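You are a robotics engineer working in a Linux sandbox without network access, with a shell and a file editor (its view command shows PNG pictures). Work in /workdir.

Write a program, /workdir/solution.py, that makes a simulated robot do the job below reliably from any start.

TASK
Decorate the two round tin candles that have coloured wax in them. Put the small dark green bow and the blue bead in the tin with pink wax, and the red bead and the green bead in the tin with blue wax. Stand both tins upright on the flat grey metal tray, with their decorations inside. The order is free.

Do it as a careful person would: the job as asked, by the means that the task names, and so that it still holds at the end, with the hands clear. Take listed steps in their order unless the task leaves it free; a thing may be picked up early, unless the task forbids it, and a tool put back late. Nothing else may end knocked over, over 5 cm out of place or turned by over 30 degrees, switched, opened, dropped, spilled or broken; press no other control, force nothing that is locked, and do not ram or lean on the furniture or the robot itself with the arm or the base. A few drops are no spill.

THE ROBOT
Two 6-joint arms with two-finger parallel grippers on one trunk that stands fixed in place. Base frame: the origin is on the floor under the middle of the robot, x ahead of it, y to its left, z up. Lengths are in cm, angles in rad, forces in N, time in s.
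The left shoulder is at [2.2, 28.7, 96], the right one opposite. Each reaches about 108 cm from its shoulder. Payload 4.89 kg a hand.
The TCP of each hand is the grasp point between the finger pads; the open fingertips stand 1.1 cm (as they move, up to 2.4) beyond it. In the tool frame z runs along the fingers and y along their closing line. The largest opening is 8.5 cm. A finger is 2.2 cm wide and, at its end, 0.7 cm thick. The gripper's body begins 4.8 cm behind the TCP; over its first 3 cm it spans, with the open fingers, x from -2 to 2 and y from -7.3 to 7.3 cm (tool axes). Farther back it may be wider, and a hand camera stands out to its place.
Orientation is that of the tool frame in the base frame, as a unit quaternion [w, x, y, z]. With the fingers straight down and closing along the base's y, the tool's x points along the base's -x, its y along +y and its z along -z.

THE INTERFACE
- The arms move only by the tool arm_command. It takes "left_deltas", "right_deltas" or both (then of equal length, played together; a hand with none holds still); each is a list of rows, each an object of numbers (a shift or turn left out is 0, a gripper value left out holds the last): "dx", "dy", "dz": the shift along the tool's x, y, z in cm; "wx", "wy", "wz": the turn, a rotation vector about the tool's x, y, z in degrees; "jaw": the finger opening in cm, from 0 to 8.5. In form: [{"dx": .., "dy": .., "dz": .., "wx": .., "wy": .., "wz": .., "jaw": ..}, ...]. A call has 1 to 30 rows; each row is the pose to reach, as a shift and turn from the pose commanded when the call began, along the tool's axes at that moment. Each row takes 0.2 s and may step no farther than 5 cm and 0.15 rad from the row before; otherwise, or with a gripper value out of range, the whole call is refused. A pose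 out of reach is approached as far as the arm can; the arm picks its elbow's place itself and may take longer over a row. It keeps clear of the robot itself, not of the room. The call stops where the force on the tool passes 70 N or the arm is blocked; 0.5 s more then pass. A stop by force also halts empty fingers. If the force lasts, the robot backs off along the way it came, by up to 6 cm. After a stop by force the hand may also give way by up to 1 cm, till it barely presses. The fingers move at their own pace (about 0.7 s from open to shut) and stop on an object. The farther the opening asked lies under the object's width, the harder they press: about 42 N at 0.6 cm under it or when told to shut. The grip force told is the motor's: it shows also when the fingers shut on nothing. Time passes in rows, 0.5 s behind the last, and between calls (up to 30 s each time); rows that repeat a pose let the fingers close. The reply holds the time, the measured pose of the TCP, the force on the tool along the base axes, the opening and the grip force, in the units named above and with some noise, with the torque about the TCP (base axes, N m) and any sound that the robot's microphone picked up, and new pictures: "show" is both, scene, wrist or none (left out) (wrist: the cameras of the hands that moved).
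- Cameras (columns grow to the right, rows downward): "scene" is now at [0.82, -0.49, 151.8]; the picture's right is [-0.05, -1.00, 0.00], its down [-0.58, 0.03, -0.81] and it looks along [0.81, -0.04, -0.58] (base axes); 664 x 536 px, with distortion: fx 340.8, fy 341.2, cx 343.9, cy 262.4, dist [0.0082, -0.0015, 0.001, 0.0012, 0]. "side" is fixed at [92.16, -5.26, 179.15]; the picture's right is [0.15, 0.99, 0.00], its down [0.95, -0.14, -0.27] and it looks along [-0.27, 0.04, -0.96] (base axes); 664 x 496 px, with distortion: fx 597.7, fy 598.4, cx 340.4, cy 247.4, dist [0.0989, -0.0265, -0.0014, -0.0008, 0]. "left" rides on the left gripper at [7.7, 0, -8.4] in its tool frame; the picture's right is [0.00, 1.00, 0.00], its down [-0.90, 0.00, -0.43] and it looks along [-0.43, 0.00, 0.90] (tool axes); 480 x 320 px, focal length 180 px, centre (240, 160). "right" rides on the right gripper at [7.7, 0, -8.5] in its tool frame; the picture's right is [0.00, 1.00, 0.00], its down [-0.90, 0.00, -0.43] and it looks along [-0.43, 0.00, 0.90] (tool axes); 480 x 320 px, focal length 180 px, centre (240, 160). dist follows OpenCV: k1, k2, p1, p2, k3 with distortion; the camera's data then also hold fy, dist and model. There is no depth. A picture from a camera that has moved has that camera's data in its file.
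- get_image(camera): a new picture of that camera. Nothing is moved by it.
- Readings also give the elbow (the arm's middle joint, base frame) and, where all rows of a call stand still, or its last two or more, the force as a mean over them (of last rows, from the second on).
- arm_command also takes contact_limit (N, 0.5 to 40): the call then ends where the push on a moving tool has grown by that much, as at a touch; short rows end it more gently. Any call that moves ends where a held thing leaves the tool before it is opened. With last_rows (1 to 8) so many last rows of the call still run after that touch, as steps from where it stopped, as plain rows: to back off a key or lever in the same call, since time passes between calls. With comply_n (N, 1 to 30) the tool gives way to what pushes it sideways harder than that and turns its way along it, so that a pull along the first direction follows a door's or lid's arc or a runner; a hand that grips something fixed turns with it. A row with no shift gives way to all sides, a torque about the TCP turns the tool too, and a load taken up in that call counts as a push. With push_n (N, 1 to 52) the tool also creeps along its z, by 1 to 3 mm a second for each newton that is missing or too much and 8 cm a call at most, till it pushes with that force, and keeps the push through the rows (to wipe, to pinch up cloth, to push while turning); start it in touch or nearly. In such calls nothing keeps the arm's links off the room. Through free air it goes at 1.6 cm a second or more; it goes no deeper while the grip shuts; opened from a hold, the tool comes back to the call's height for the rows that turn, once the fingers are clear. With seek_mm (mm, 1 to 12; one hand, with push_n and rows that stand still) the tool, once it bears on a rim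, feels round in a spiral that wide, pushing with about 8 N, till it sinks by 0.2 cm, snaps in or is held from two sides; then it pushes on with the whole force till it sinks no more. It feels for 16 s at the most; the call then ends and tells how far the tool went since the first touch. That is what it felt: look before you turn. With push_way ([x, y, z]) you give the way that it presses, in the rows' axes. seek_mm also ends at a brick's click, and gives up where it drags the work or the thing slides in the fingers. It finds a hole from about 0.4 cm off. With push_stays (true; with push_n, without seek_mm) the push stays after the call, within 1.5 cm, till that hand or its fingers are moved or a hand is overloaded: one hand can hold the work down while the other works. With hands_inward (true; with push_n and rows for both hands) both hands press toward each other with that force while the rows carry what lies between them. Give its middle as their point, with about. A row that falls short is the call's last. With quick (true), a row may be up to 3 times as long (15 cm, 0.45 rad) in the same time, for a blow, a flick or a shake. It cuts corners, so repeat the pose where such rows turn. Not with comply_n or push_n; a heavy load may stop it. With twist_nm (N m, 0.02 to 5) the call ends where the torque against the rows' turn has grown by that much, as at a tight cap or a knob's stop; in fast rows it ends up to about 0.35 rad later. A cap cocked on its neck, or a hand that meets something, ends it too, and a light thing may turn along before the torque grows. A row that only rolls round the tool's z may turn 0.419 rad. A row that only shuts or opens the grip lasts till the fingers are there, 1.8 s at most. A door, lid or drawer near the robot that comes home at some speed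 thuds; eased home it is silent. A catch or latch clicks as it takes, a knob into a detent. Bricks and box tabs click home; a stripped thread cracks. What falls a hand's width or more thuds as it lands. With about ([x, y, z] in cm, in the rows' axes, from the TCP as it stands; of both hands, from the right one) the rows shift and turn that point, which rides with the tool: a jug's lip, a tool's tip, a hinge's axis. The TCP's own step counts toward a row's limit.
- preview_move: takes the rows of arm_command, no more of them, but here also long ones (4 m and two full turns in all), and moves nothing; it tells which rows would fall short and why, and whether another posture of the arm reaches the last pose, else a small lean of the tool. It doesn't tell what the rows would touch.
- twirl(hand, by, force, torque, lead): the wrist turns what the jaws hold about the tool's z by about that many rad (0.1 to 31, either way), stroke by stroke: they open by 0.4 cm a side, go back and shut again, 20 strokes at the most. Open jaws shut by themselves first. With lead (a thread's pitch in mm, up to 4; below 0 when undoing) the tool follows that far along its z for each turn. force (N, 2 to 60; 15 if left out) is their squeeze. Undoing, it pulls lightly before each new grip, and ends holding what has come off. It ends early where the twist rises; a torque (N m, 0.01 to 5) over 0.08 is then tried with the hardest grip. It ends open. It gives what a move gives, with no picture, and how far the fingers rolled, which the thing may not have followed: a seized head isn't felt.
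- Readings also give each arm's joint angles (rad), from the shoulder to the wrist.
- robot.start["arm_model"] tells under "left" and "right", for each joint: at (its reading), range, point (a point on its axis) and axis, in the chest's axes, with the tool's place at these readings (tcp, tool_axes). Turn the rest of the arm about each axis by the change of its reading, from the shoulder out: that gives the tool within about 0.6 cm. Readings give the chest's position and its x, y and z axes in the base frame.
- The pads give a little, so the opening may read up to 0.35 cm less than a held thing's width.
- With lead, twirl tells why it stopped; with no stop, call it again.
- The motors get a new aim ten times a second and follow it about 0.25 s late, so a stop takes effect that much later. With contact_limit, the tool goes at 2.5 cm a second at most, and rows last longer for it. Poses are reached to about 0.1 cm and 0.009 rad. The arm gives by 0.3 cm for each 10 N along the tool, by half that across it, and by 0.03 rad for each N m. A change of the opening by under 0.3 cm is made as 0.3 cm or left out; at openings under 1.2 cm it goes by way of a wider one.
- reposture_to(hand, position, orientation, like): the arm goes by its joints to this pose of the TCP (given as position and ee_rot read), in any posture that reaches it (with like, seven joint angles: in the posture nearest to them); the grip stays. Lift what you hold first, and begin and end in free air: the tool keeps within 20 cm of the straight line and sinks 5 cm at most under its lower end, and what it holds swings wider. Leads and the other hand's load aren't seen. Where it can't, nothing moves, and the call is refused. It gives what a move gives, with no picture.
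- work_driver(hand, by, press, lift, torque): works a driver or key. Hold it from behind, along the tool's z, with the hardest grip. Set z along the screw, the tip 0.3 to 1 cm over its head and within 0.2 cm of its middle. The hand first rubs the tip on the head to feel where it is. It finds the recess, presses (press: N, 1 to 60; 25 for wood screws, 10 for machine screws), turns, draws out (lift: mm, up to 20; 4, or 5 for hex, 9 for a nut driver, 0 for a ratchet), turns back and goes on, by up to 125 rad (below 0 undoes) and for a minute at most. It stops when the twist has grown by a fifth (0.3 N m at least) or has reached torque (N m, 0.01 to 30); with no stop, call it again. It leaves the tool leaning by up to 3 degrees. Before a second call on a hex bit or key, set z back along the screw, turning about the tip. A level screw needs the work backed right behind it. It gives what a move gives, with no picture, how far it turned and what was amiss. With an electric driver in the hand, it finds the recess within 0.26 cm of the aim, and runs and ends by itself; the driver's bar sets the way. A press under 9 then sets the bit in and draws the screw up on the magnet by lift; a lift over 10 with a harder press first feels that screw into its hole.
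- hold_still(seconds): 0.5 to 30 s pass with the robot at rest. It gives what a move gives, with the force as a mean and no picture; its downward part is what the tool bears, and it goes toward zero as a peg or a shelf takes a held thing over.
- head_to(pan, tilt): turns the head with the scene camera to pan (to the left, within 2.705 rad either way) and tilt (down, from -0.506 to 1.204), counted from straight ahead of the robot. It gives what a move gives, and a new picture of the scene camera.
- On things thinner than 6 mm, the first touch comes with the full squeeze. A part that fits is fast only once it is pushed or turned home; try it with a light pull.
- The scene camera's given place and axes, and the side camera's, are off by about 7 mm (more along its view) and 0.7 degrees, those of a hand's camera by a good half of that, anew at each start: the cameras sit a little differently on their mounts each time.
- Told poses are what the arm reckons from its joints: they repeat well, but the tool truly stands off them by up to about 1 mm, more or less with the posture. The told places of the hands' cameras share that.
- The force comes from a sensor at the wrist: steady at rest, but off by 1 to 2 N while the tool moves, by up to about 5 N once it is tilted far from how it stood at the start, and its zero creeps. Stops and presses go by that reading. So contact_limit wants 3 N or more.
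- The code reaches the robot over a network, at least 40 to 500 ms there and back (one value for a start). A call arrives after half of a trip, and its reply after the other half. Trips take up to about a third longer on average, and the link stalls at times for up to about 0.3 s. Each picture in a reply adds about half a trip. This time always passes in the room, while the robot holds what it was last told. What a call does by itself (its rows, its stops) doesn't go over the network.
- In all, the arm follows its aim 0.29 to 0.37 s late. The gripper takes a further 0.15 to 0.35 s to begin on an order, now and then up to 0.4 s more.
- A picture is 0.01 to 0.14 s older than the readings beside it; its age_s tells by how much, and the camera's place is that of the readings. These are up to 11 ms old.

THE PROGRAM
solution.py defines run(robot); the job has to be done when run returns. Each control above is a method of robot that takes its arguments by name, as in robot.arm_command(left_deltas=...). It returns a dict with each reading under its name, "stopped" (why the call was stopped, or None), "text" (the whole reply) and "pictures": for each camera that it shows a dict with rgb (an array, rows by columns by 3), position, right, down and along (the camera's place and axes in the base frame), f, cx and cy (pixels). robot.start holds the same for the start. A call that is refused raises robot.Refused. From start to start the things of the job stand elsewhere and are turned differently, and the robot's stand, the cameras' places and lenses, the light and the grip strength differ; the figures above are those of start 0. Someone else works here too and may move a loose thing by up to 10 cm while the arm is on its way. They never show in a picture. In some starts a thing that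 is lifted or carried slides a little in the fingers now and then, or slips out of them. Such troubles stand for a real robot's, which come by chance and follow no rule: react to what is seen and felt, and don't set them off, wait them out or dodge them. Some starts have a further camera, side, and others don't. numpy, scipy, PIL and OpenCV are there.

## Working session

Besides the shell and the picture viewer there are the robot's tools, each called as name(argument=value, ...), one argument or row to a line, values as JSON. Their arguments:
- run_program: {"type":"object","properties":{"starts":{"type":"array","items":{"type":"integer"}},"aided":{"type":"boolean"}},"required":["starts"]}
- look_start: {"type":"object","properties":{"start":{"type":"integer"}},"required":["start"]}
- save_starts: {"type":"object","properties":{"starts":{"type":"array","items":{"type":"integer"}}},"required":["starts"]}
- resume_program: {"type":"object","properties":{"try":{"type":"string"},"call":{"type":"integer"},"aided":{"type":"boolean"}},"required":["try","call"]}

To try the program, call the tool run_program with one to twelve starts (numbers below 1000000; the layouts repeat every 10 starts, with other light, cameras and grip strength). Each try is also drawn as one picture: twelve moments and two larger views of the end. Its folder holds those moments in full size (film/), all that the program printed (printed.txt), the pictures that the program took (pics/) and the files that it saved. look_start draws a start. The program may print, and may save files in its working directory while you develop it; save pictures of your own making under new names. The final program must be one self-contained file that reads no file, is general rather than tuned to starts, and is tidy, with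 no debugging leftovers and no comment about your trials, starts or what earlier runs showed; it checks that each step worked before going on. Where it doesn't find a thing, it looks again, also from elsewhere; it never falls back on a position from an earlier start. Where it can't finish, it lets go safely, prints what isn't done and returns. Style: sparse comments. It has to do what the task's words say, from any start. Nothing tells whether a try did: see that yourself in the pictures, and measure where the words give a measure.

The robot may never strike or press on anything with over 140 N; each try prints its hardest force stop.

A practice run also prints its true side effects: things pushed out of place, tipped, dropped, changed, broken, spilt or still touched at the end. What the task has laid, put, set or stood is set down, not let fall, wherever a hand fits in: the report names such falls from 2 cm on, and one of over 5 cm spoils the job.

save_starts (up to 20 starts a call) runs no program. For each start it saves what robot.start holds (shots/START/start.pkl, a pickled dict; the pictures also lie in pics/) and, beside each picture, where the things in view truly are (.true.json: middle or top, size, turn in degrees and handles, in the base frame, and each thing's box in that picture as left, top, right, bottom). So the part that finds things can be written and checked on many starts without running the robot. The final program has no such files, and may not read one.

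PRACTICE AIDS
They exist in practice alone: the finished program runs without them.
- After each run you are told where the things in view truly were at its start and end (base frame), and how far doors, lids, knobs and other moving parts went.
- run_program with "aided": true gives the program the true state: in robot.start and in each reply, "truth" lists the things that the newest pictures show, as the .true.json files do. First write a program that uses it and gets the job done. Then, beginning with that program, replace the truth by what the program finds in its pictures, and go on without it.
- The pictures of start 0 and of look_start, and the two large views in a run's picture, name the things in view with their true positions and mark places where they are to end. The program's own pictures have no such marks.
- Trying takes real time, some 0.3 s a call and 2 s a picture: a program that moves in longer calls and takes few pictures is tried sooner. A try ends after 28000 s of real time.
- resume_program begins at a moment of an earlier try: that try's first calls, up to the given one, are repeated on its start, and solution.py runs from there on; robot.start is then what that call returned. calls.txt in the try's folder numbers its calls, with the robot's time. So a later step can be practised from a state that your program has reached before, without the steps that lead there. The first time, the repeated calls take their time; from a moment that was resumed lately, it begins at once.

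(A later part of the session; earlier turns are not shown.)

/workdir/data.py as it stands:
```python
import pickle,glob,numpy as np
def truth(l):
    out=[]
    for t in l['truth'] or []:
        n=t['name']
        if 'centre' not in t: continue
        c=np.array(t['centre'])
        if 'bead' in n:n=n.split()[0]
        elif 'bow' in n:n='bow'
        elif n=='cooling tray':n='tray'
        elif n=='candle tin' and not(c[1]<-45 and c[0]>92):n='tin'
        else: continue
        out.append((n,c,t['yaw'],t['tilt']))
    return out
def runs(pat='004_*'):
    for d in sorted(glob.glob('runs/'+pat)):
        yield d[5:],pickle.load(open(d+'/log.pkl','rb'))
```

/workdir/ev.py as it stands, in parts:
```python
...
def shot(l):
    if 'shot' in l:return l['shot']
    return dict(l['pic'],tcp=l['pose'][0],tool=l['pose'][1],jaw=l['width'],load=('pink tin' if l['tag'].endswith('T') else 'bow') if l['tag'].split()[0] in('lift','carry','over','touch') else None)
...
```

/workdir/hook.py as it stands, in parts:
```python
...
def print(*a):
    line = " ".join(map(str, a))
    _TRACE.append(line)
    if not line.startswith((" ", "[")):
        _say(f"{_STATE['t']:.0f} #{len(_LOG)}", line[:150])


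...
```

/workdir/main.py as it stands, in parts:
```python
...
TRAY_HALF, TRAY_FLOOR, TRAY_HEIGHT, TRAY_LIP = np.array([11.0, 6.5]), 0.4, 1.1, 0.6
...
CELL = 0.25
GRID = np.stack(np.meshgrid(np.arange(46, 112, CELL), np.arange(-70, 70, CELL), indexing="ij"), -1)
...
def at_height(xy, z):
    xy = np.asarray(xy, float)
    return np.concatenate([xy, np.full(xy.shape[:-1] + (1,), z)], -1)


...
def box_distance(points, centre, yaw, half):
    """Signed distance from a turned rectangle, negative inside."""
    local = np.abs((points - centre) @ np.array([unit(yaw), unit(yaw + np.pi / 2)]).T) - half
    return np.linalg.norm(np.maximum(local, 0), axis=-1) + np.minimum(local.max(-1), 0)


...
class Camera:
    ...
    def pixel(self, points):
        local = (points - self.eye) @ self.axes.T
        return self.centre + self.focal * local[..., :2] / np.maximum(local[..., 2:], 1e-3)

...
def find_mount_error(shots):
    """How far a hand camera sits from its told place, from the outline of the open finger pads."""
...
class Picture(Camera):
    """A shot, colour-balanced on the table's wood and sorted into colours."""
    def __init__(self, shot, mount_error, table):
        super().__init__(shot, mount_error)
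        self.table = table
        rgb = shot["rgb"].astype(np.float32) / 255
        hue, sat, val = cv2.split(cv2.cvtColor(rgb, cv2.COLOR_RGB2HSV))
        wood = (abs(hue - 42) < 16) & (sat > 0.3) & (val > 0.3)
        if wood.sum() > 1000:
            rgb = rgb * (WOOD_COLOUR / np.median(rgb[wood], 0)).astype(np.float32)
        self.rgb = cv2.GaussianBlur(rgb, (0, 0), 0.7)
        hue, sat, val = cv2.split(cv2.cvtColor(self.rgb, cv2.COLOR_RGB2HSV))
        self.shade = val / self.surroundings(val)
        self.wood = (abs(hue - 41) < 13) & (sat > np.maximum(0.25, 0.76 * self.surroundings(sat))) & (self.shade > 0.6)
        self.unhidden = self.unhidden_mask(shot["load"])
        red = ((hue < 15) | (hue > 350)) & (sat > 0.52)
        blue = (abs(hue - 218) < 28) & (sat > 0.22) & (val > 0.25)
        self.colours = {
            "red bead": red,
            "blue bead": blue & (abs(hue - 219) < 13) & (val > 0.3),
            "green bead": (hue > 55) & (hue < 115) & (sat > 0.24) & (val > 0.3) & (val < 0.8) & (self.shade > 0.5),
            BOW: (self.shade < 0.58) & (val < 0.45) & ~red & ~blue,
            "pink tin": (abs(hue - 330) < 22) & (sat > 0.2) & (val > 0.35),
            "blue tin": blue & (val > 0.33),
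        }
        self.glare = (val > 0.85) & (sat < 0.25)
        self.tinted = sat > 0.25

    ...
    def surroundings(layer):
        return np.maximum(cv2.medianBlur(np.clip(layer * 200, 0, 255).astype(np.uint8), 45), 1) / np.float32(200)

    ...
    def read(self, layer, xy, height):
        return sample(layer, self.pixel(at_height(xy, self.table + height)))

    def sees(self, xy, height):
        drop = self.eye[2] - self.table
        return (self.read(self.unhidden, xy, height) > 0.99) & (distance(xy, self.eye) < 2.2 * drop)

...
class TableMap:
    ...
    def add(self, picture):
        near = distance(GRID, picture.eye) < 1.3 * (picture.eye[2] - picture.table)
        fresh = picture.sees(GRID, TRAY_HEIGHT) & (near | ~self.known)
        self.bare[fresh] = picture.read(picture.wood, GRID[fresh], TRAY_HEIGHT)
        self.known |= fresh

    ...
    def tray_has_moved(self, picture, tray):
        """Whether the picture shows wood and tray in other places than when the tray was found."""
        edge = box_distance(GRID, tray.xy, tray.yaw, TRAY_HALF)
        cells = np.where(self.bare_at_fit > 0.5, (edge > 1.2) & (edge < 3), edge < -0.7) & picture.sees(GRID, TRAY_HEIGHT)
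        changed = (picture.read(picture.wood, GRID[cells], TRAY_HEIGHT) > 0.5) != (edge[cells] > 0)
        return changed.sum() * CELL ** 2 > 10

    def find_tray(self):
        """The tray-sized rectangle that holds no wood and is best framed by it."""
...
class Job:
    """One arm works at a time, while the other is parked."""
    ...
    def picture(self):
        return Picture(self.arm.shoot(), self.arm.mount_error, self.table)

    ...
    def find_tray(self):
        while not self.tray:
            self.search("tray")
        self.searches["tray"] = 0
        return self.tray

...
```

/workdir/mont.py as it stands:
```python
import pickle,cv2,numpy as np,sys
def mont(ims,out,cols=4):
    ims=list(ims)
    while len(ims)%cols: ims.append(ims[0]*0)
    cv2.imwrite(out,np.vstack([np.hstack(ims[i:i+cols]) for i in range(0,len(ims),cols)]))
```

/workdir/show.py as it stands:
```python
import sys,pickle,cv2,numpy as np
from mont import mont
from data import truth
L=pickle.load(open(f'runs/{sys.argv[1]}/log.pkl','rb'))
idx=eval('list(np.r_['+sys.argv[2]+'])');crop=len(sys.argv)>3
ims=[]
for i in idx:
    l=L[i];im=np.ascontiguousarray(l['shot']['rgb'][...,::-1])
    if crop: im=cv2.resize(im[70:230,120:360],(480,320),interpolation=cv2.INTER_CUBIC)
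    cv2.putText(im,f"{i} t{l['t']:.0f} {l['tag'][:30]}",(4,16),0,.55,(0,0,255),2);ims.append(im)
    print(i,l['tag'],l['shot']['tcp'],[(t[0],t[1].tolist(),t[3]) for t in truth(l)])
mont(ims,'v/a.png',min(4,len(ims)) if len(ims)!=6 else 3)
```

run_program(
  starts=[207,219,206,210,213,214],
  aided=true,
)

```text
start 207: the program ran to its end; ended at 501 s after 244 calls; force stops 0; side effects: none; picture: runs/031_start207/film.png
truly, at the start (base frame, cm): green resin bow middle [68.8, 27.2, 75.2], turned 35.0 degrees; candle tin middle [84.2, -1.5, 76.3], turned -25.0 degrees; blue glass bead middle [80.6, -15.3, 75.7], turned -108.0 degrees; cooling tray middle [83.0, 15.0, 75.6], turned -90.0 degrees; red glass bead middle [75.7, -19.9, 75.7], turned -16.0 degrees; candle tin middle [87.5, -26.7, 76.3], turned 14.0 degrees; green glass bead middle [78.2, -28.1, 75.6], turned 56.0 degrees; cream glass bead middle [78.0, -25.0, 75.5], turned -90.0 degrees
truly, at the end (base frame, cm): green resin bow middle [79.1, 14.8, 76.5], turned -11.0 degrees; candle tin middle [78.0, 15.0, 76.7], turned -14.0 degrees; blue glass bead middle [77.4, 14.4, 76.5], turned -85.0 degrees; cooling tray middle [83.0, 15.0, 75.6], turned -90.0 degrees; red glass bead middle [86.8, 14.2, 76.5], turned -41.0 degrees; candle tin middle [87.6, 15.1, 76.7], turned 42.0 degrees; green glass bead middle [88.7, 14.8, 76.4], turned -117.0 degrees
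truly, parts that move: kitchen scale tare button slides from 0 (shut) to 2 (open) mm: -0 at the start, -0 to -0 on the way, -0 at the end; orange socket button slides from 0 (shut) to 3 (open) mm: -0 at the start, -0 to -0 on the way, -0 at the end; red socket button slides from 0 (shut) to 3 (open) mm: -0 at the start, -0 to -0 on the way, -0 at the end; green socket button slides from 0 (shut) to 3 (open) mm: -0 at the start, -0 to -0 on the way, -0 at the end; blue socket button slides from 0 (shut) to 3 (open) mm: -0 at the start, -0 to -0 on the way, -0 at the end; hot plate dial turns from 0 (shut) to 243 (open) degrees: 0 at the start, 0 to 0 on the way, 0 at the end; yellow socket button slides from 0 (shut) to 3 (open) mm: -0 at the start, -0 to -0 on the way, -0 at the end
72 #10 Trying again: the bow has moved
501 #49 Done: both tins stand on the tray with their decorations inside.

start 219: the program ran to its end; ended at 455 s after 212 calls; force stops 0; side effects: none; picture: runs/031_start219/film.png
truly, at the start (base frame, cm): green resin bow middle [71.4, -4.1, 75.2], turned 170.0 degrees; candle tin middle [87.8, -12.7, 76.3], turned -170.0 degrees; blue glass bead middle [63.8, 1.0, 75.7], turned -105.0 degrees; cooling tray middle [70.2, 29.1, 75.6], turned 161.0 degrees; red glass bead middle [70.7, -23.9, 75.7], turned 178.0 degrees; candle tin middle [75.5, 6.0, 76.3], turned 168.0 degrees; green glass bead middle [86.9, 1.5, 75.6], turned -88.0 degrees; cream glass bead middle [73.0, -20.0, 75.5], turned -90.0 degrees; kitchen scale tare button middle [88.9, 32.5, 76.9], slid to -0.0 (shut 0.0, open 0.2)
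truly, at the end (base frame, cm): green resin bow middle [72.4, 34.0, 76.5], turned -150.0 degrees; candle tin middle [71.5, 33.4, 76.7], turned -134.0 degrees; blue glass bead middle [71.8, 32.4, 76.5], turned -38.0 degrees; cooling tray middle [70.2, 29.1, 75.6], turned 161.0 degrees; red glass bead middle [67.4, 23.4, 76.5], turned 61.0 degrees; candle tin middle [68.6, 24.2, 76.7], turned -179.0 degrees; green glass bead middle [69.4, 24.2, 76.4], turned -77.0 degrees
truly, parts that move: kitchen scale tare button slides from 0 (shut) to 2 (open) mm: -0 at the start, -0 to -0 on the way, -0 at the end; orange socket button slides from 0 (shut) to 3 (open) mm: -0 at the start, -0 to -0 on the way, -0 at the end; red socket button slides from 0 (shut) to 3 (open) mm: -0 at the start, -0 to -0 on the way, -0 at the end; green socket button slides from 0 (shut) to 3 (open) mm: -0 at the start, -0 to -0 on the way, -0 at the end; yellow socket button slides from 0 (shut) to 3 (open) mm: -0 at the start, -0 to -0 on the way, -0 at the end; glue gun trigger turns from 0 (shut) to 20 (open) degrees: -0 at the start, -0 to -0 on the way, -0 at the end; hot plate dial turns from 0 (shut) to 243 (open) degrees: 0 at the start, 0 to 0 on the way, 0 at the end; blue socket button slides from 0 (shut) to 3 (open) mm: -0 at the start, -0 to -0 on the way, -0 at the end
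455 #45 Done: both tins stand on the tray with their decorations inside.

start 206: the program ran to its end; ended at 401 s after 209 calls; force stops 0; side effects: none; picture: runs/031_start206/film.png
truly, at the start (base frame, cm): green resin bow middle [75.6, -16.5, 75.2], turned 169.0 degrees; candle tin middle [90.6, -0.2, 76.3], turned -127.0 degrees; blue glass bead middle [69.1, -5.1, 75.7], turned -52.0 degrees; cooling tray middle [74.2, 20.6, 75.6], turned -70.0 degrees; red glass bead middle [75.8, -21.1, 75.7], turned 83.0 degrees; candle tin middle [96.2, -27.4, 76.3], turned 90.0 degrees; green glass bead middle [82.1, -13.3, 75.6], turned 98.0 degrees; cream glass bead middle [78.0, -25.0, 75.5], turned -90.0 degrees
truly, at the end (base frame, cm): green resin bow middle [70.6, 19.9, 76.5], turned -146.0 degrees; candle tin middle [69.8, 19.2, 76.7], turned -110.0 degrees; blue glass bead middle [68.6, 18.6, 76.5], turned -59.0 degrees; cooling tray middle [74.2, 20.6, 75.6], turned -70.0 degrees; red glass bead middle [78.1, 21.2, 76.5], turned 109.0 degrees; candle tin middle [78.8, 22.2, 76.7], turned 132.0 degrees; green glass bead middle [79.5, 22.9, 76.4], turned 128.0 degrees
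truly, parts that move: kitchen scale tare button slides from 0 (shut) to 2 (open) mm: -0 at the start, -0 to -0 on the way, -0 at the end; red socket button slides from 0 (shut) to 3 (open) mm: -0 at the start, -0 to -0 on the way, -0 at the end; green socket button slides from 0 (shut) to 3 (open) mm: -0 at the start, -0 to -0 on the way, -0 at the end; yellow socket button slides from 0 (shut) to 3 (open) mm: -0 at the start, -0 to -0 on the way, -0 at the end; orange socket button slides from 0 (shut) to 3 (open) mm: -0 at the start, -0 to -0 on the way, -0 at the end; blue socket button slides from 0 (shut) to 3 (open) mm: -0 at the start, -0 to -0 on the way, -0 at the end; hot plate dial turns from 0 (shut) to 243 (open) degrees: 0 at the start, 0 to 0 on the way, 0 at the end
401 #45 Done: both tins stand on the tray with their decorations inside.

start 210: the program ran to its end; ended at 535 s after 271 calls; force stops 0; side effects: none; picture: runs/031_start210/film.png
truly, at the start (base frame, cm): green resin bow middle [66.3, -9.6, 75.2], turned 121.0 degrees; candle tin middle [90.2, 1.7, 76.3], turned 45.0 degrees; blue glass bead middle [73.8, -14.9, 75.7], turned 53.0 degrees; cooling tray middle [73.5, 31.2, 75.6], turned -63.0 degrees; red glass bead middle [71.2, 5.5, 75.7], turned 115.0 degrees; candle tin middle [82.3, -33.3, 76.3], turned 172.0 degrees; green glass bead middle [85.4, -22.4, 75.6], turned -16.0 degrees; cream glass bead middle [78.0, -25.0, 75.5], turned -90.0 degrees
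truly, at the end (base frame, cm): green resin bow middle [70.3, 28.8, 76.5], turned 174.0 degrees; candle tin middle [69.2, 28.9, 76.7], turned 57.0 degrees; blue glass bead middle [67.8, 29.2, 76.5], turned 84.0 degrees; cooling tray middle [73.5, 31.2, 75.6], turned -63.0 degrees; red glass bead middle [77.1, 32.7, 76.4], turned 98.0 degrees; candle tin middle [77.9, 33.1, 76.7], turned -139.0 degrees; green glass bead middle [78.4, 33.7, 76.4], turned 11.0 degrees
truly, parts that move: kitchen scale tare button slides from 0 (shut) to 2 (open) mm: -0 at the start, -0 to -0 on the way, -0 at the end; orange socket button slides from 0 (shut) to 3 (open) mm: -0 at the start, -0 to -0 on the way, -0 at the end; red socket button slides from 0 (shut) to 3 (open) mm: -0 at the start, -0 to -0 on the way, -0 at the end; green socket button slides from 0 (shut) to 3 (open) mm: -0 at the start, -0 to -0 on the way, -0 at the end; hot plate dial turns from 0 (shut) to 243 (open) degrees: 0 at the start, 0 to 0 on the way, 0 at the end; blue socket button slides from 0 (shut) to 3 (open) mm: -0 at the start, -0 to -0 on the way, -0 at the end; yellow socket button slides from 0 (shut) to 3 (open) mm: -0 at the start, -0 to -0 on the way, -0 at the end
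443 #40 Trying again: the tray has moved
535 #54 Done: both tins stand on the tray with their decorations inside.

start 213: the program ran to its end; ended at 373 s after 201 calls; force stops 0; side effects: none; picture: runs/031_start213/film.png
truly, at the start (base frame, cm): green resin bow middle [87.1, 12.2, 75.2], turned 177.0 degrees; candle tin middle [86.4, -7.3, 76.3], turned -25.0 degrees; blue glass bead middle [61.9, -16.8, 75.7], turned -9.0 degrees; cooling tray middle [74.3, 19.9, 75.6], turned -165.0 degrees; red glass bead middle [77.1, -34.2, 75.7], turned 43.0 degrees; candle tin middle [75.9, -12.0, 76.3], turned -22.0 degrees; green glass bead middle [71.5, -19.9, 75.6], turned -64.0 degrees; cream glass bead middle [73.0, -25.0, 75.5], turned -90.0 degrees; kitchen scale tare button middle [88.9, 27.5, 76.9], slid to -0.0 (shut 0.0, open 0.2)
truly, at the end (base frame, cm): green resin bow middle [73.9, 23.5, 76.4], turned -135.0 degrees; candle tin middle [73.0, 24.4, 76.7], turned -1.0 degrees; blue glass bead middle [71.9, 23.3, 76.4], turned -71.0 degrees; cooling tray middle [74.3, 19.9, 75.6], turned -165.0 degrees; red glass bead middle [75.0, 14.7, 76.5], turned 53.0 degrees; candle tin middle [75.7, 15.1, 76.7], turned -5.0 degrees; green glass bead middle [76.4, 14.3, 76.4], turned -118.0 degrees
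truly, parts that move: kitchen scale tare button slides from 0 (shut) to 2 (open) mm: -0 at the start, -0 to -0 on the way, -0 at the end; orange socket button slides from 0 (shut) to 3 (open) mm: -0 at the start, -0 to -0 on the way, -0 at the end; red socket button slides from 0 (shut) to 3 (open) mm: -0 at the start, -0 to -0 on the way, -0 at the end; green socket button slides from 0 (shut) to 3 (open) mm: -0 at the start, -0 to -0 on the way, -0 at the end; yellow socket button slides from 0 (shut) to 3 (open) mm: -0 at the start, -0 to -0 on the way, -0 at the end; hot plate dial turns from 0 (shut) to 243 (open) degrees: 0 at the start, 0 to 0 on the way, 0 at the end; blue socket button slides from 0 (shut) to 3 (open) mm: -0 at the start, -0 to -0 on the way, -0 at the end
66 #10 Trying again: the bow has moved
373 #45 Done: both tins stand on the tray with their decorations inside.

start 214: the program ran to its end; ended at 360 s after 193 calls; force stops 0; side effects: none; picture: runs/031_start214/film.png
truly, at the start (base frame, cm): green resin bow middle [78.6, -20.6, 75.2], turned -42.0 degrees; candle tin middle [91.7, -3.9, 76.3], turned -155.0 degrees; blue glass bead middle [87.6, -28.3, 75.7], turned 11.0 degrees; cooling tray middle [75.3, 8.6, 75.6], turned 156.0 degrees; red glass bead middle [67.9, -27.3, 75.7], turned 166.0 degrees; candle tin middle [89.3, -18.6, 76.3], turned -127.0 degrees; green glass bead middle [80.5, -9.8, 75.6], turned 64.0 degrees; cream glass bead middle [78.0, -30.0, 75.5], turned -90.0 degrees
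truly, at the end (base frame, cm): green resin bow middle [77.1, 13.4, 76.4], turned 21.0 degrees; candle tin middle [77.2, 12.9, 76.7], turned -148.0 degrees; blue glass bead middle [76.9, 11.9, 76.5], turned 8.0 degrees; cooling tray middle [75.3, 8.6, 75.6], turned 156.0 degrees; red glass bead middle [72.9, 2.7, 76.4], turned 120.0 degrees; candle tin middle [73.3, 4.1, 76.7], turned -105.0 degrees; green glass bead middle [74.5, 3.2, 76.3], turned 81.0 degrees
truly, parts that move: kitchen scale tare button slides from 0 (shut) to 2 (open) mm: -0 at the start, -0 to -0 on the way, -0 at the end; red socket button slides from 0 (shut) to 3 (open) mm: -0 at the start, -0 to -0 on the way, -0 at the end; green socket button slides from 0 (shut) to 3 (open) mm: -0 at the start, -0 to -0 on the way, -0 at the end; orange socket button slides from 0 (shut) to 3 (open) mm: -0 at the start, -0 to -0 on the way, -0 at the end; hot plate dial turns from 0 (shut) to 243 (open) degrees: 0 at the start, 0 to 0 on the way, 0 at the end; blue socket button slides from 0 (shut) to 3 (open) mm: -0 at the start, -0 to -0 on the way, -0 at the end; yellow socket button slides from 0 (shut) to 3 (open) mm: -0 at the start, -0 to -0 on the way, -0 at the end
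360 #44 Done: both tins stand on the tray with their decorations inside.
```

```bash
cd /workdir; python3 show.py 031_start207 8:12 c | cut -c1-260; cp v/a.png v/b.png; python3 show.py 031_start213 8:12 c | cut -c1-260; cp v/a.png v/c.png; python3 show.py 031_start210 0,1,39,40 | cut -c1-200; python3 -c "
import cv2,numpy as np
cv2.imwrite('v/a.png',np.vstack([cv2.imread(f'v/{k}.png') for k in 'bca']))"; sed -n 1,22p runs/031_start207/trace.txt | cut -c1-150
```

```text
8 pick bow [68.84 27.1  82.53] [('bow', [68.8, 27.2, 75.2], 0), ('tin', [84.2, -1.5, 76.3], 0), ('blue', [80.6, -15.3, 75.7], 0), ('tray', [83.0, 15.0, 75.6], 0), ('red', [75.7, -19.9, 75.7], 0), ('tin', [87.5, -26.7, 76.3], 0), ('green', [78.2, -28.1, 75.6], 
9 pick bow [68.78 27.31 80.9 ] [('bow', [69.2, 17.4, 75.2], 0), ('tin', [84.2, -1.5, 76.3], 0), ('blue', [80.6, -15.3, 75.7], 0), ('tray', [83.0, 15.0, 75.6], 0), ('red', [75.7, -19.9, 75.7], 0), ('tin', [87.5, -26.7, 76.3], 0), ('green', [78.2, -28.1, 75.6], 
10 pick bow [69.09 17.51 82.54] [('bow', [69.2, 17.4, 75.2], 0), ('tin', [84.2, -1.5, 76.3], 0), ('blue', [80.6, -15.3, 75.7], 0), ('tray', [83.0, 15.0, 75.6], 0), ('red', [75.7, -19.9, 75.7], 0), ('tin', [87.5, -26.7, 76.3], 0), ('green', [78.2, -28.1, 75.6],
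11 pick bow [69.07 17.54 80.87] [('bow', [69.2, 17.4, 75.2], 0), ('tin', [84.2, -1.5, 76.3], 0), ('blue', [80.6, -15.3, 75.7], 0), ('tray', [83.0, 15.0, 75.6], 0), ('red', [75.7, -19.9, 75.7], 0), ('tin', [87.5, -26.7, 76.3], 0), ('green', [78.2, -28.1, 75.6],
8 pick bow [87.05 12.31 82.63] [('bow', [87.1, 12.2, 75.2], 0), ('tin', [86.4, -7.3, 76.3], 0), ('blue', [61.9, -16.8, 75.7], 0), ('tray', [74.3, 19.9, 75.6], 0), ('red', [77.1, -34.2, 75.7], 0), ('tin', [75.9, -12.0, 76.3], 0), ('green', [71.5, -19.9, 75.6], 
9 pick bow [86.98 12.12 81.07] [('bow', [86.3, 3.4, 75.2], 0), ('tin', [86.4, -7.3, 76.3], 0), ('blue', [61.9, -16.8, 75.7], 0), ('tray', [74.3, 19.9, 75.6], 0), ('red', [77.1, -34.2, 75.7], 0), ('tin', [75.9, -12.0, 76.3], 0), ('green', [71.5, -19.9, 75.6], 0
10 pick bow [86.17  3.43 82.68] [('bow', [86.3, 3.4, 75.2], 0), ('tin', [86.4, -7.3, 76.3], 0), ('blue', [61.9, -16.8, 75.7], 0), ('tray', [74.3, 19.9, 75.6], 0), ('red', [77.1, -34.2, 75.7], 0), ('tin', [75.9, -12.0, 76.3], 0), ('green', [71.5, -19.9, 75.6], 
11 pick bow [86.07  3.5  81.11] [('bow', [86.3, 3.4, 75.2], 0), ('tin', [86.4, -7.3, 76.3], 0), ('blue', [61.9, -16.8, 75.7], 0), ('tray', [74.3, 19.9, 75.6], 0), ('red', [77.1, -34.2, 75.7], 0), ('tin', [75.9, -12.0, 76.3], 0), ('green', [71.5, -19.9, 75.6], 
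0 survey [66.02 33.03 93.46] [('bow', [66.3, -9.6, 75.2], 0), ('tin', [90.2, 1.7, 76.3], 0), ('blue', [73.8, -14.9, 75.7], 0), ('tray', [73.5, 31.2, 75.6], 0), ('red', [71.2, 5.5, 75.7], 0), ('tin', [
1 survey [82.99 29.93 93.53] [('bow', [66.3, -9.6, 75.2], 0), ('tin', [90.2, 1.7, 76.3], 0), ('blue', [73.8, -14.9, 75.7], 0), ('tray', [73.5, 31.2, 75.6], 0), ('red', [71.2, 5.5, 75.7], 0), ('tin', [
39 survey [65.99 11.1  93.76] [('bow', [70.3, 28.8, 76.5], 26), ('tin', [69.2, 28.9, 76.7], 0), ('blue', [67.8, 29.2, 76.5], 109), ('tray', [73.5, 31.2, 75.6], 0), ('red', [78.6, -4.6, 76.0], 73), ('t
40 pick blue tin 0.0 [79.38 -4.37 82.61] [('bow', [70.3, 28.8, 76.5], 26), ('tin', [69.2, 28.9, 76.7], 0), ('blue', [67.8, 29.2, 76.5], 109), ('tray', [73.5, 31.2, 75.6], 0), ('red', [78.6, -4.6, 76.0
[6 #0] left tour 
      21.1 [65.99, 11.07, 93.49] jaw 3.2 3.2 F [0.4, 0.3, -0.4]  
      29.9 [71.26, 1.05, 77.22] jaw None 3.2 F [-0.3, 0.2, 0.6] stopped in row 30 (left hand): the force on the tool changed by as muc 
[41 #4] right tour 
[51 #8] right decorate bow
[51 #8] right put_in bow
[58 #8] left pick bow
      69.2 [68.84, 27.1, 82.53] jaw 3.4000000000000004 3.39 F [-1.3, 0.8, -0.4]  
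Trying again: the bow has moved
[73 #10] left decorate bow
[73 #10] left put_in bow
[73 #10] left pick bow
      83.0 [69.1, 17.53, 82.55] jaw 3.4000000000000004 3.44 F [-0.1, 0.3, -0.6]  
      91.4 [69.11, 17.44, 77.2] jaw None 3.44 F [-0.6, 0.2, 0.8] stopped in row 12 (left hand): the force on the tool changed by as muc 
      95.5 [69.02, 17.43, 77.42] jaw 0.0 1.63 F [-0.8, -0.1, 0.1]  
[104 #12] left set_down [71.5 29. ]
      109.1 [71.53, 28.99, 77.49] jaw None 1.28 F [-0.5, 0.1, 1.2] stopped in row 12 (left hand): the force on the tool changed by as muc 
      112.2 [71.53, 29.0, 77.49] jaw 2.08 2.16 F [-0.5, 0.2, 0.4]  
[114 #12] left decorate bow
[114 #12] left put_in bow
[114 #12] left pick bow
      120.4 [71.51, 28.99, 82.57] jaw 3.4000000000000004 3.39 F [-0.5, 0.4, -0.6]  
```

View /workdir/v/a.png

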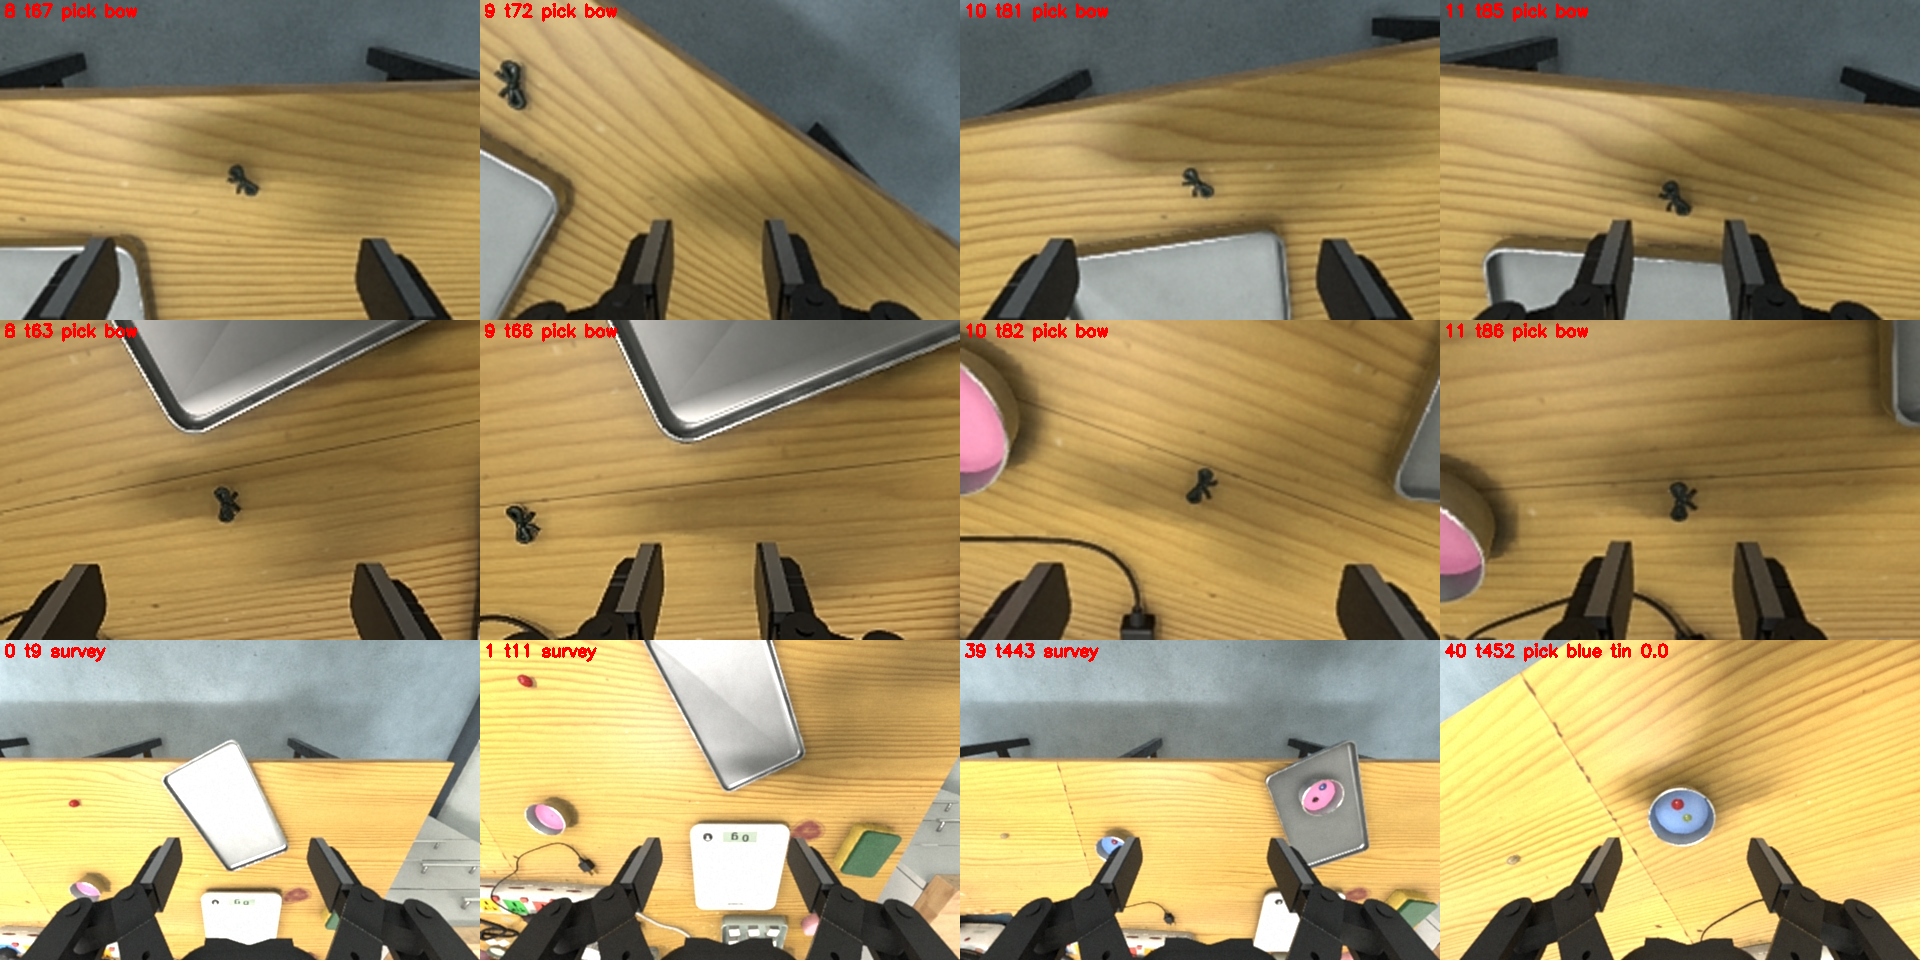

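```bash
cd /workdir; cat > t5.py <<'E'
import sys,pickle,glob,numpy as np,cv2
import main as M
from mont import mont
from data import truth
st=pickle.load(open(sorted(glob.glob('shots/*/start.pkl'))[0],'rb'))
class R: start=st; Refused=ValueError
ims=[]
for d in sorted(glob.glob('runs/023_*/log.pkl')+glob.glob('runs/03[1-9]_*/log.pkl')):
    L=pickle.load(open(d,'rb'));J=M.Job(R);err={}
    for a,sl in zip(J.arms,(L[:4],L[4:8])):
        sh=[l['shot'] for l in sl];err[a.side]=M.find_mount_error(sh)
        for s in sh:J.map.add(M.Picture(s,err[a.side],75.05))
    tray=J.map.find_tray();out=[]
    if not tray: print(d,'no tray');continue
    for i,l in enumerate(L):
        if l['shot']['load'] in M.TINS:
            P=M.Picture(l['shot'],err[l['hand']],75.05)
            edge=M.box_distance(M.GRID,tray.xy,tray.yaw,M.TRAY_HALF)
            cells=np.where(J.map.bare_at_fit>.5,(edge>1.2)&(edge<3),edge<-.7)&P.sees(M.GRID,M.TRAY_HEIGHT)
            ch=(P.read(P.wood,M.GRID[cells],M.TRAY_HEIGHT)>.5)!=(edge[cells]>0)
            out.append((i,round((ch&(edge[cells]>0)).sum()/16,1),round((ch&(edge[cells]<0)).sum()/16,1)))
            if ch.sum()/16>5:
                im=np.ascontiguousarray(l['shot']['rgb'][...,::-1]);ims.append(im.copy())
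                for u,v in P.pixel(M.at_height(M.GRID[cells][ch],75.05+1.1)).astype(int): im[v,u]=(0,0,255)
                ims.append(im)
    print(d[5:-8],[tuple(map(float,o)) for o in out])
if ims:mont(ims[:8],'v/a.png',4)
E
python3 t5.py
```

```text
023_start200 [(26.0, 0.0, 0.0), (33.0, 0.0, 0.0)]
023_start201 [(26.0, 0.0, 0.0), (33.0, 0.5, 0.0)]
023_start202 [(40.0, 0.0, 0.0), (44.0, 2.1, 0.0)]
023_start203 [(26.0, 0.0, 0.0), (31.0, 0.0, 0.0)]
023_start204 [(26.0, 0.0, 0.0), (30.0, 4.8, 0.0)]
023_start205 [(26.0, 0.0, 0.0), (33.0, 5.7, 0.0)]
023_start206 [(36.0, 1.3, 0.0), (44.0, 0.0, 0.0)]
023_start208 [(26.0, 0.0, 0.0), (30.0, 3.8, 0.0)]
023_start209 [(31.0, 0.0, 0.0), (35.0, 1.2, 0.0)]
031_start206 [(26.0, 0.5, 0.0), (33.0, 0.0, 0.0)]
031_start207 [(30.0, 0.0, 0.0), (37.0, 0.4, 0.0)]
031_start210 [(28.0, 0.0, 0.0), (35.0, 9.7, 0.0), (42.0, 9.6, 0.0)]
031_start213 [(28.0, 0.0, 0.0), (32.0, 0.0, 0.0)]
031_start214 [(26.0, 0.0, 0.0), (30.0, 6.5, 0.0)]
031_start219 [(29.0, 0.0, 0.0), (33.0, 2.1, 0.0)]
```

View /workdir/v/a.png

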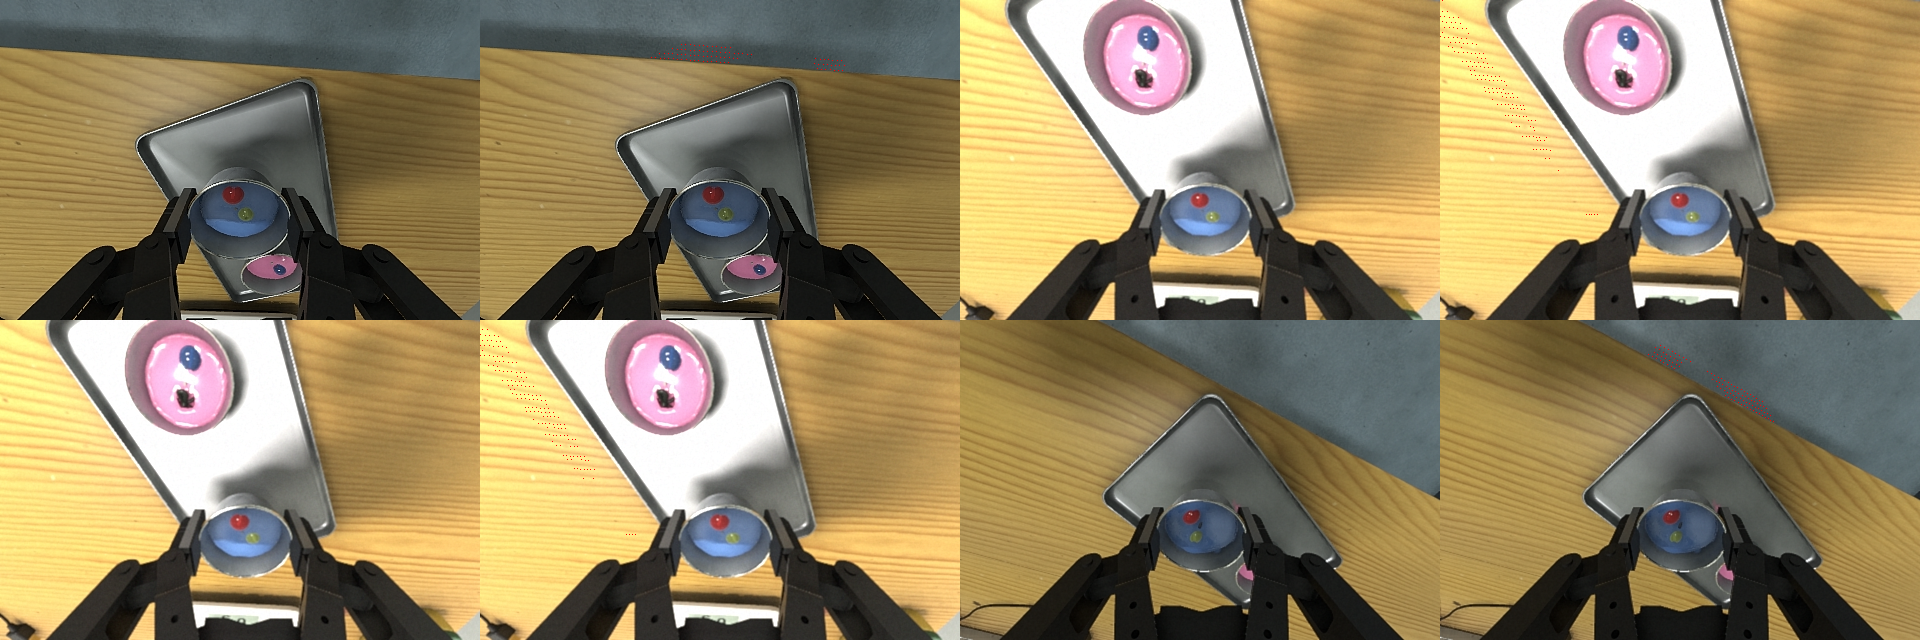

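```bash
cd /workdir; cat ev.py; python3 ev.py main '031*' 2>&1 | tail -25; python3 - <<'E'
s=open('main.py').read()
def rep(a,b,n=1):
    global s
    assert s.count(a)==n,(a,s.count(a))
    s=s.replace(a,b)
rep('''        self.wood = (abs(hue - 41) < 13) & (sat > np.maximum(0.25, 0.76 * self.surroundings(sat))) & (self.shade > 0.6)
''','''        yellow = (hue > 28) & (hue < np.where(shot["rgb"][..., 0] > 248, 68, 54))
        self.wood = yellow & (sat > np.maximum(0.25, 0.76 * self.surroundings(sat))) & (self.shade > 0.6)
''')
rep('''        changed = (picture.read(picture.wood, GRID[cells], TRAY_HEIGHT) > 0.5) != (edge[cells] > 0)
        return changed.sum() * CELL ** 2 > 10
''','''        wood, inside = picture.read(picture.wood, GRID[cells], TRAY_HEIGHT) > 0.5, edge[cells] < 0
        return (4 * (wood & inside).sum() + (~wood & ~inside).sum()) * CELL ** 2 > 16
''')
open('main.py','w').write(s)
E
python3 t5.py | tail -7;  python3 ev.py main '031*' 2>&1 | tail -25
```

```text
import sys,time,collections,importlib
from data import *
import cv2
S=importlib.import_module(sys.argv[1])
np.set_printoptions(precision=2,suppress=True,linewidth=170)
def shot(l):
    if 'shot' in l:return l['shot']
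    return dict(l['pic'],tcp=l['pose'][0],tool=l['pose'][1],jaw=l['width'],load=('pink tin' if l['tag'].endswith('T') else 'bow') if l['tag'].split()[0] in('lift','carry','over','touch') else None)
E=collections.defaultdict(list);miss=collections.Counter();tot=collections.Counter();bad=[];maps=[]
def crop(P,c,txt):
    u,v=P.pixel(np.array(c)).astype(int);im=cv2.copyMakeBorder((np.clip(P.rgb,0,1)*255).astype(np.uint8)[...,::-1],60,60,60,60,0)
    u=np.clip(u,0,479);v=np.clip(v,0,319)
    im=cv2.resize(im[v:v+120,u:u+120],(200,200));cv2.putText(im,txt,(2,12),0,.4,(0,0,255),1);bad.append(im)
for pat in sys.argv[2:]:
  for name,L in runs(pat):
    me={h:S.find_mount_error([shot(l) for l in L if l['hand']==h and l['tag']=='survey'][:4]) for h in('left','right')}
    M=S.TableMap();Ps=[S.Picture(shot(l),me[l['hand']],75.) for l in L]
    for l,P in list(zip(L,Ps))[:40]:
        if l['tag']=='survey':M.add(P)
    t0=time.time();tray=M.find_tray();tt=[t for l in L for t in truth(l) if t[0]=='tray'][0]
    print(name,'tray',tray and (tray.xy-tt[1][:2],round((np.degrees(tray.yaw)-tt[2])%180-90),round(float(tray.score),2)),round(time.time()-t0,1),end=' ')
    maps.append((M.bare*200+M.known*55).astype(np.uint8)[::-1,::-1])
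    if tray:
        M.bare[S.box_distance(S.GRID,tray.xy,tray.yaw,S.TRAY_HALF)<0]=1
        print('second',M.find_tray())
    for i,(l,P) in enumerate(zip(L,Ps)):
        T=truth(l);kind='survey' if l['tag']=='survey' else 'close'
        if l['tag']=='park':continue
        tr=[t for t in T if t[0]=='tray']
        if tr:tray=S.Sighting(tr[0][1][:2],np.radians(tr[0][2]+90),1)
        tins=[t[1] for t in T if t[0]=='tin']
        for n in S.WIDTH:
            key='tin' if 'tin' in n else n.split()[0]
            ts=[t for t in T if t[0]==key]
            s=P.find(n,tray)
            if s:
                d=[np.linalg.norm(s.xy-t[1][:2]) for t in ts]
                if d and min(d)<1.3:
                    t=ts[int(np.argmin(d))]
                    if t[1][2]<76.9 and (key=='tin' or t[1][2]<75.85):
                        e=s.xy-t[1][:2];rad=t[1][:2]-P.eye[:2];rad/=np.linalg.norm(rad)
                        E[key,kind].append([np.hypot(*e),e@rad,abs((np.degrees(s.yaw)-t[2]+90)%180-90) if key=='bow' else 0])
                        if np.hypot(*e)>(.35 if kind=='close' else .9):crop(P,t[1],f'ERR{np.hypot(*e):.1f} {key} {name[9:]}:{i}')
                elif not any(t[1][2]>77 for t in ts):
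                    crop(P,np.r_[s.xy,75.6],f'FP {n} {name[9:]}:{i} {s.score:.3f}');miss['FP',n]+=1
        for k,c,_,_ in T:
            if k in('tray','cream') or c[2]>(76.9 if k=='tin' else 75.85):continue
            if not P.sees(c[:2]+S.lattice(3 if k=='tin' else 1.2,3),c[2]-75).all() or S.distance(c,P.eye)>1.3*(P.eye[2]-75):continue
            tot[k,kind]+=1
            ss=[P.find(n,tray) for n in S.WIDTH if k in n]
            if not any(s and S.distance(s.xy,c)<1.3 for s in ss):miss[k,kind]+=1;crop(P,c,f'MISS {k} {name[9:]}:{i}')
for k in sorted(E):print(k,len(E[k]),'err',np.percentile(np.array(E[k])[:,0],[50,95,100]),'rad',np.mean(E[k],0)[1].round(2),'yaw',np.percentile(np.array(E[k])[:,2],[50,95,100]),'miss',miss[k],'/',tot[k])
print({k:v for k,v in miss.items() if k[0]=='FP'},len(bad))
from mont import mont
if bad:mont(bad[:48],'v/a.png',8)
mont(maps[:12],'v/b.png',3)
031_start206 tray (array([-0.2 ,  0.65]), 2, 0.58) 1.9 second None
031_start207 tray (array([-0.25,  0.  ]), 0, 0.9) 2.0 second None
031_start210 tray (array([-0.25, -0.2 ]), -1, 0.71) 1.9 second None
031_start213 tray (array([-0.05,  0.1 ]), 1, 0.83) 2.0 second None
031_start214 tray (array([-0.05, -0.1 ]), 0, 0.89) 2.0 second None
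031_start219 tray (array([ 0.05, -0.1 ]), 1, 0.85) 2.0 second None
('blue', 'close') 19 err [0.09 0.18 0.34] rad -0.07 yaw [0. 0. 0.] miss 0 / 19
('blue', 'survey') 28 err [0.18 0.41 0.46] rad -0.02 yaw [0. 0. 0.] miss 0 / 25
('bow', 'close') 20 err [0.12 0.23 0.3 ] rad -0.07 yaw [2.29 3.91 4.83] miss 0 / 20
('bow', 'survey') 30 err [0.22 0.5  0.59] rad -0.0 yaw [1.69 5.89 9.23] miss 0 / 27
('green', 'close') 35 err [0.1  0.22 0.26] rad -0.03 yaw [0. 0. 0.] miss 0 / 31
('green', 'survey') 34 err [0.21 0.52 0.55] rad -0.04 yaw [0. 0. 0.] miss 0 / 28
('red', 'close') 26 err [0.12 0.29 0.34] rad -0.1 yaw [0. 0. 0.] miss 0 / 23
('red', 'survey') 31 err [0.16 0.48 0.69] rad -0.12 yaw [0. 0. 0.] miss 0 / 24
('tin', 'close') 166 err [0.08 0.24 0.3 ] rad 0.02 yaw [0. 0. 0.] miss 1 / 118
('tin', 'survey') 116 err [0.22 0.52 0.8 ] rad 0.01 yaw [0. 0. 0.] miss 1 / 75
{('FP', 'bow'): 4, ('FP', 'green bead'): 2, ('FP', 'blue bead'): 1, ('FP', 'blue tin'): 1} 10
023_start209 [(31.0, 0.0, 0.0), (35.0, 1.2, 0.0)]
031_start206 [(26.0, 0.5, 0.0), (33.0, 0.0, 0.0)]
031_start207 [(30.0, 0.0, 0.0), (37.0, 0.4, 0.0)]
031_start210 [(28.0, 0.0, 0.0), (35.0, 0.0, 0.0), (42.0, 0.0, 0.0)]
031_start213 [(28.0, 0.0, 0.0), (32.0, 0.0, 0.0)]
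031_start214 [(26.0, 0.0, 0.0), (30.0, 6.5, 0.0)]
031_start219 [(29.0, 0.0, 0.0), (33.0, 2.1, 0.0)]
031_start206 tray (array([-0.2 ,  0.65]), 2, 0.58) 2.0 second None
031_start207 tray (array([-0.25,  0.  ]), 0, 0.9) 2.0 second None
031_start210 tray (array([-0.25, -0.2 ]), -1, 0.71) 2.0 second None
031_start213 tray (array([-0.05,  0.1 ]), 1, 0.83) 2.0 second None
031_start214 tray (array([-0.05, -0.1 ]), 0, 0.89) 2.0 second None
031_start219 tray (array([ 0.05, -0.1 ]), 1, 0.85) 2.0 second None
('blue', 'close') 19 err [0.09 0.18 0.34] rad -0.07 yaw [0. 0. 0.] miss 0 / 19
('blue', 'survey') 28 err [0.18 0.41 0.46] rad -0.02 yaw [0. 0. 0.] miss 0 / 25
('bow', 'close') 20 err [0.12 0.23 0.3 ] rad -0.07 yaw [2.29 3.91 4.83] miss 0 / 20
('bow', 'survey') 30 err [0.22 0.5  0.59] rad -0.0 yaw [1.69 5.89 9.23] miss 0 / 27
('green', 'close') 35 err [0.1  0.22 0.26] rad -0.03 yaw [0. 0. 0.] miss 0 / 31
('green', 'survey') 34 err [0.21 0.52 0.55] rad -0.04 yaw [0. 0. 0.] miss 0 / 28
('red', 'close') 26 err [0.12 0.29 0.34] rad -0.1 yaw [0. 0. 0.] miss 0 / 23
('red', 'survey') 31 err [0.16 0.48 0.69] rad -0.12 yaw [0. 0. 0.] miss 0 / 24
('tin', 'close') 166 err [0.08 0.24 0.3 ] rad 0.02 yaw [0. 0. 0.] miss 1 / 118
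('tin', 'survey') 116 err [0.22 0.52 0.8 ] rad 0.01 yaw [0. 0. 0.] miss 1 / 75
{('FP', 'bow'): 4, ('FP', 'green bead'): 2, ('FP', 'blue bead'): 1, ('FP', 'blue tin'): 1} 10
```

```bash
cd /workdir; python3 -c "
import cv2,numpy as np
a=cv2.imread('v/a.png');b=cv2.imread('v/b.png');b=cv2.resize(b,(a.shape[1],int(b.shape[0]*a.shape[1]/b.shape[1])))
cv2.imwrite('v/a.png',np.vstack([a,b]))"
```

```text
(no output)
```

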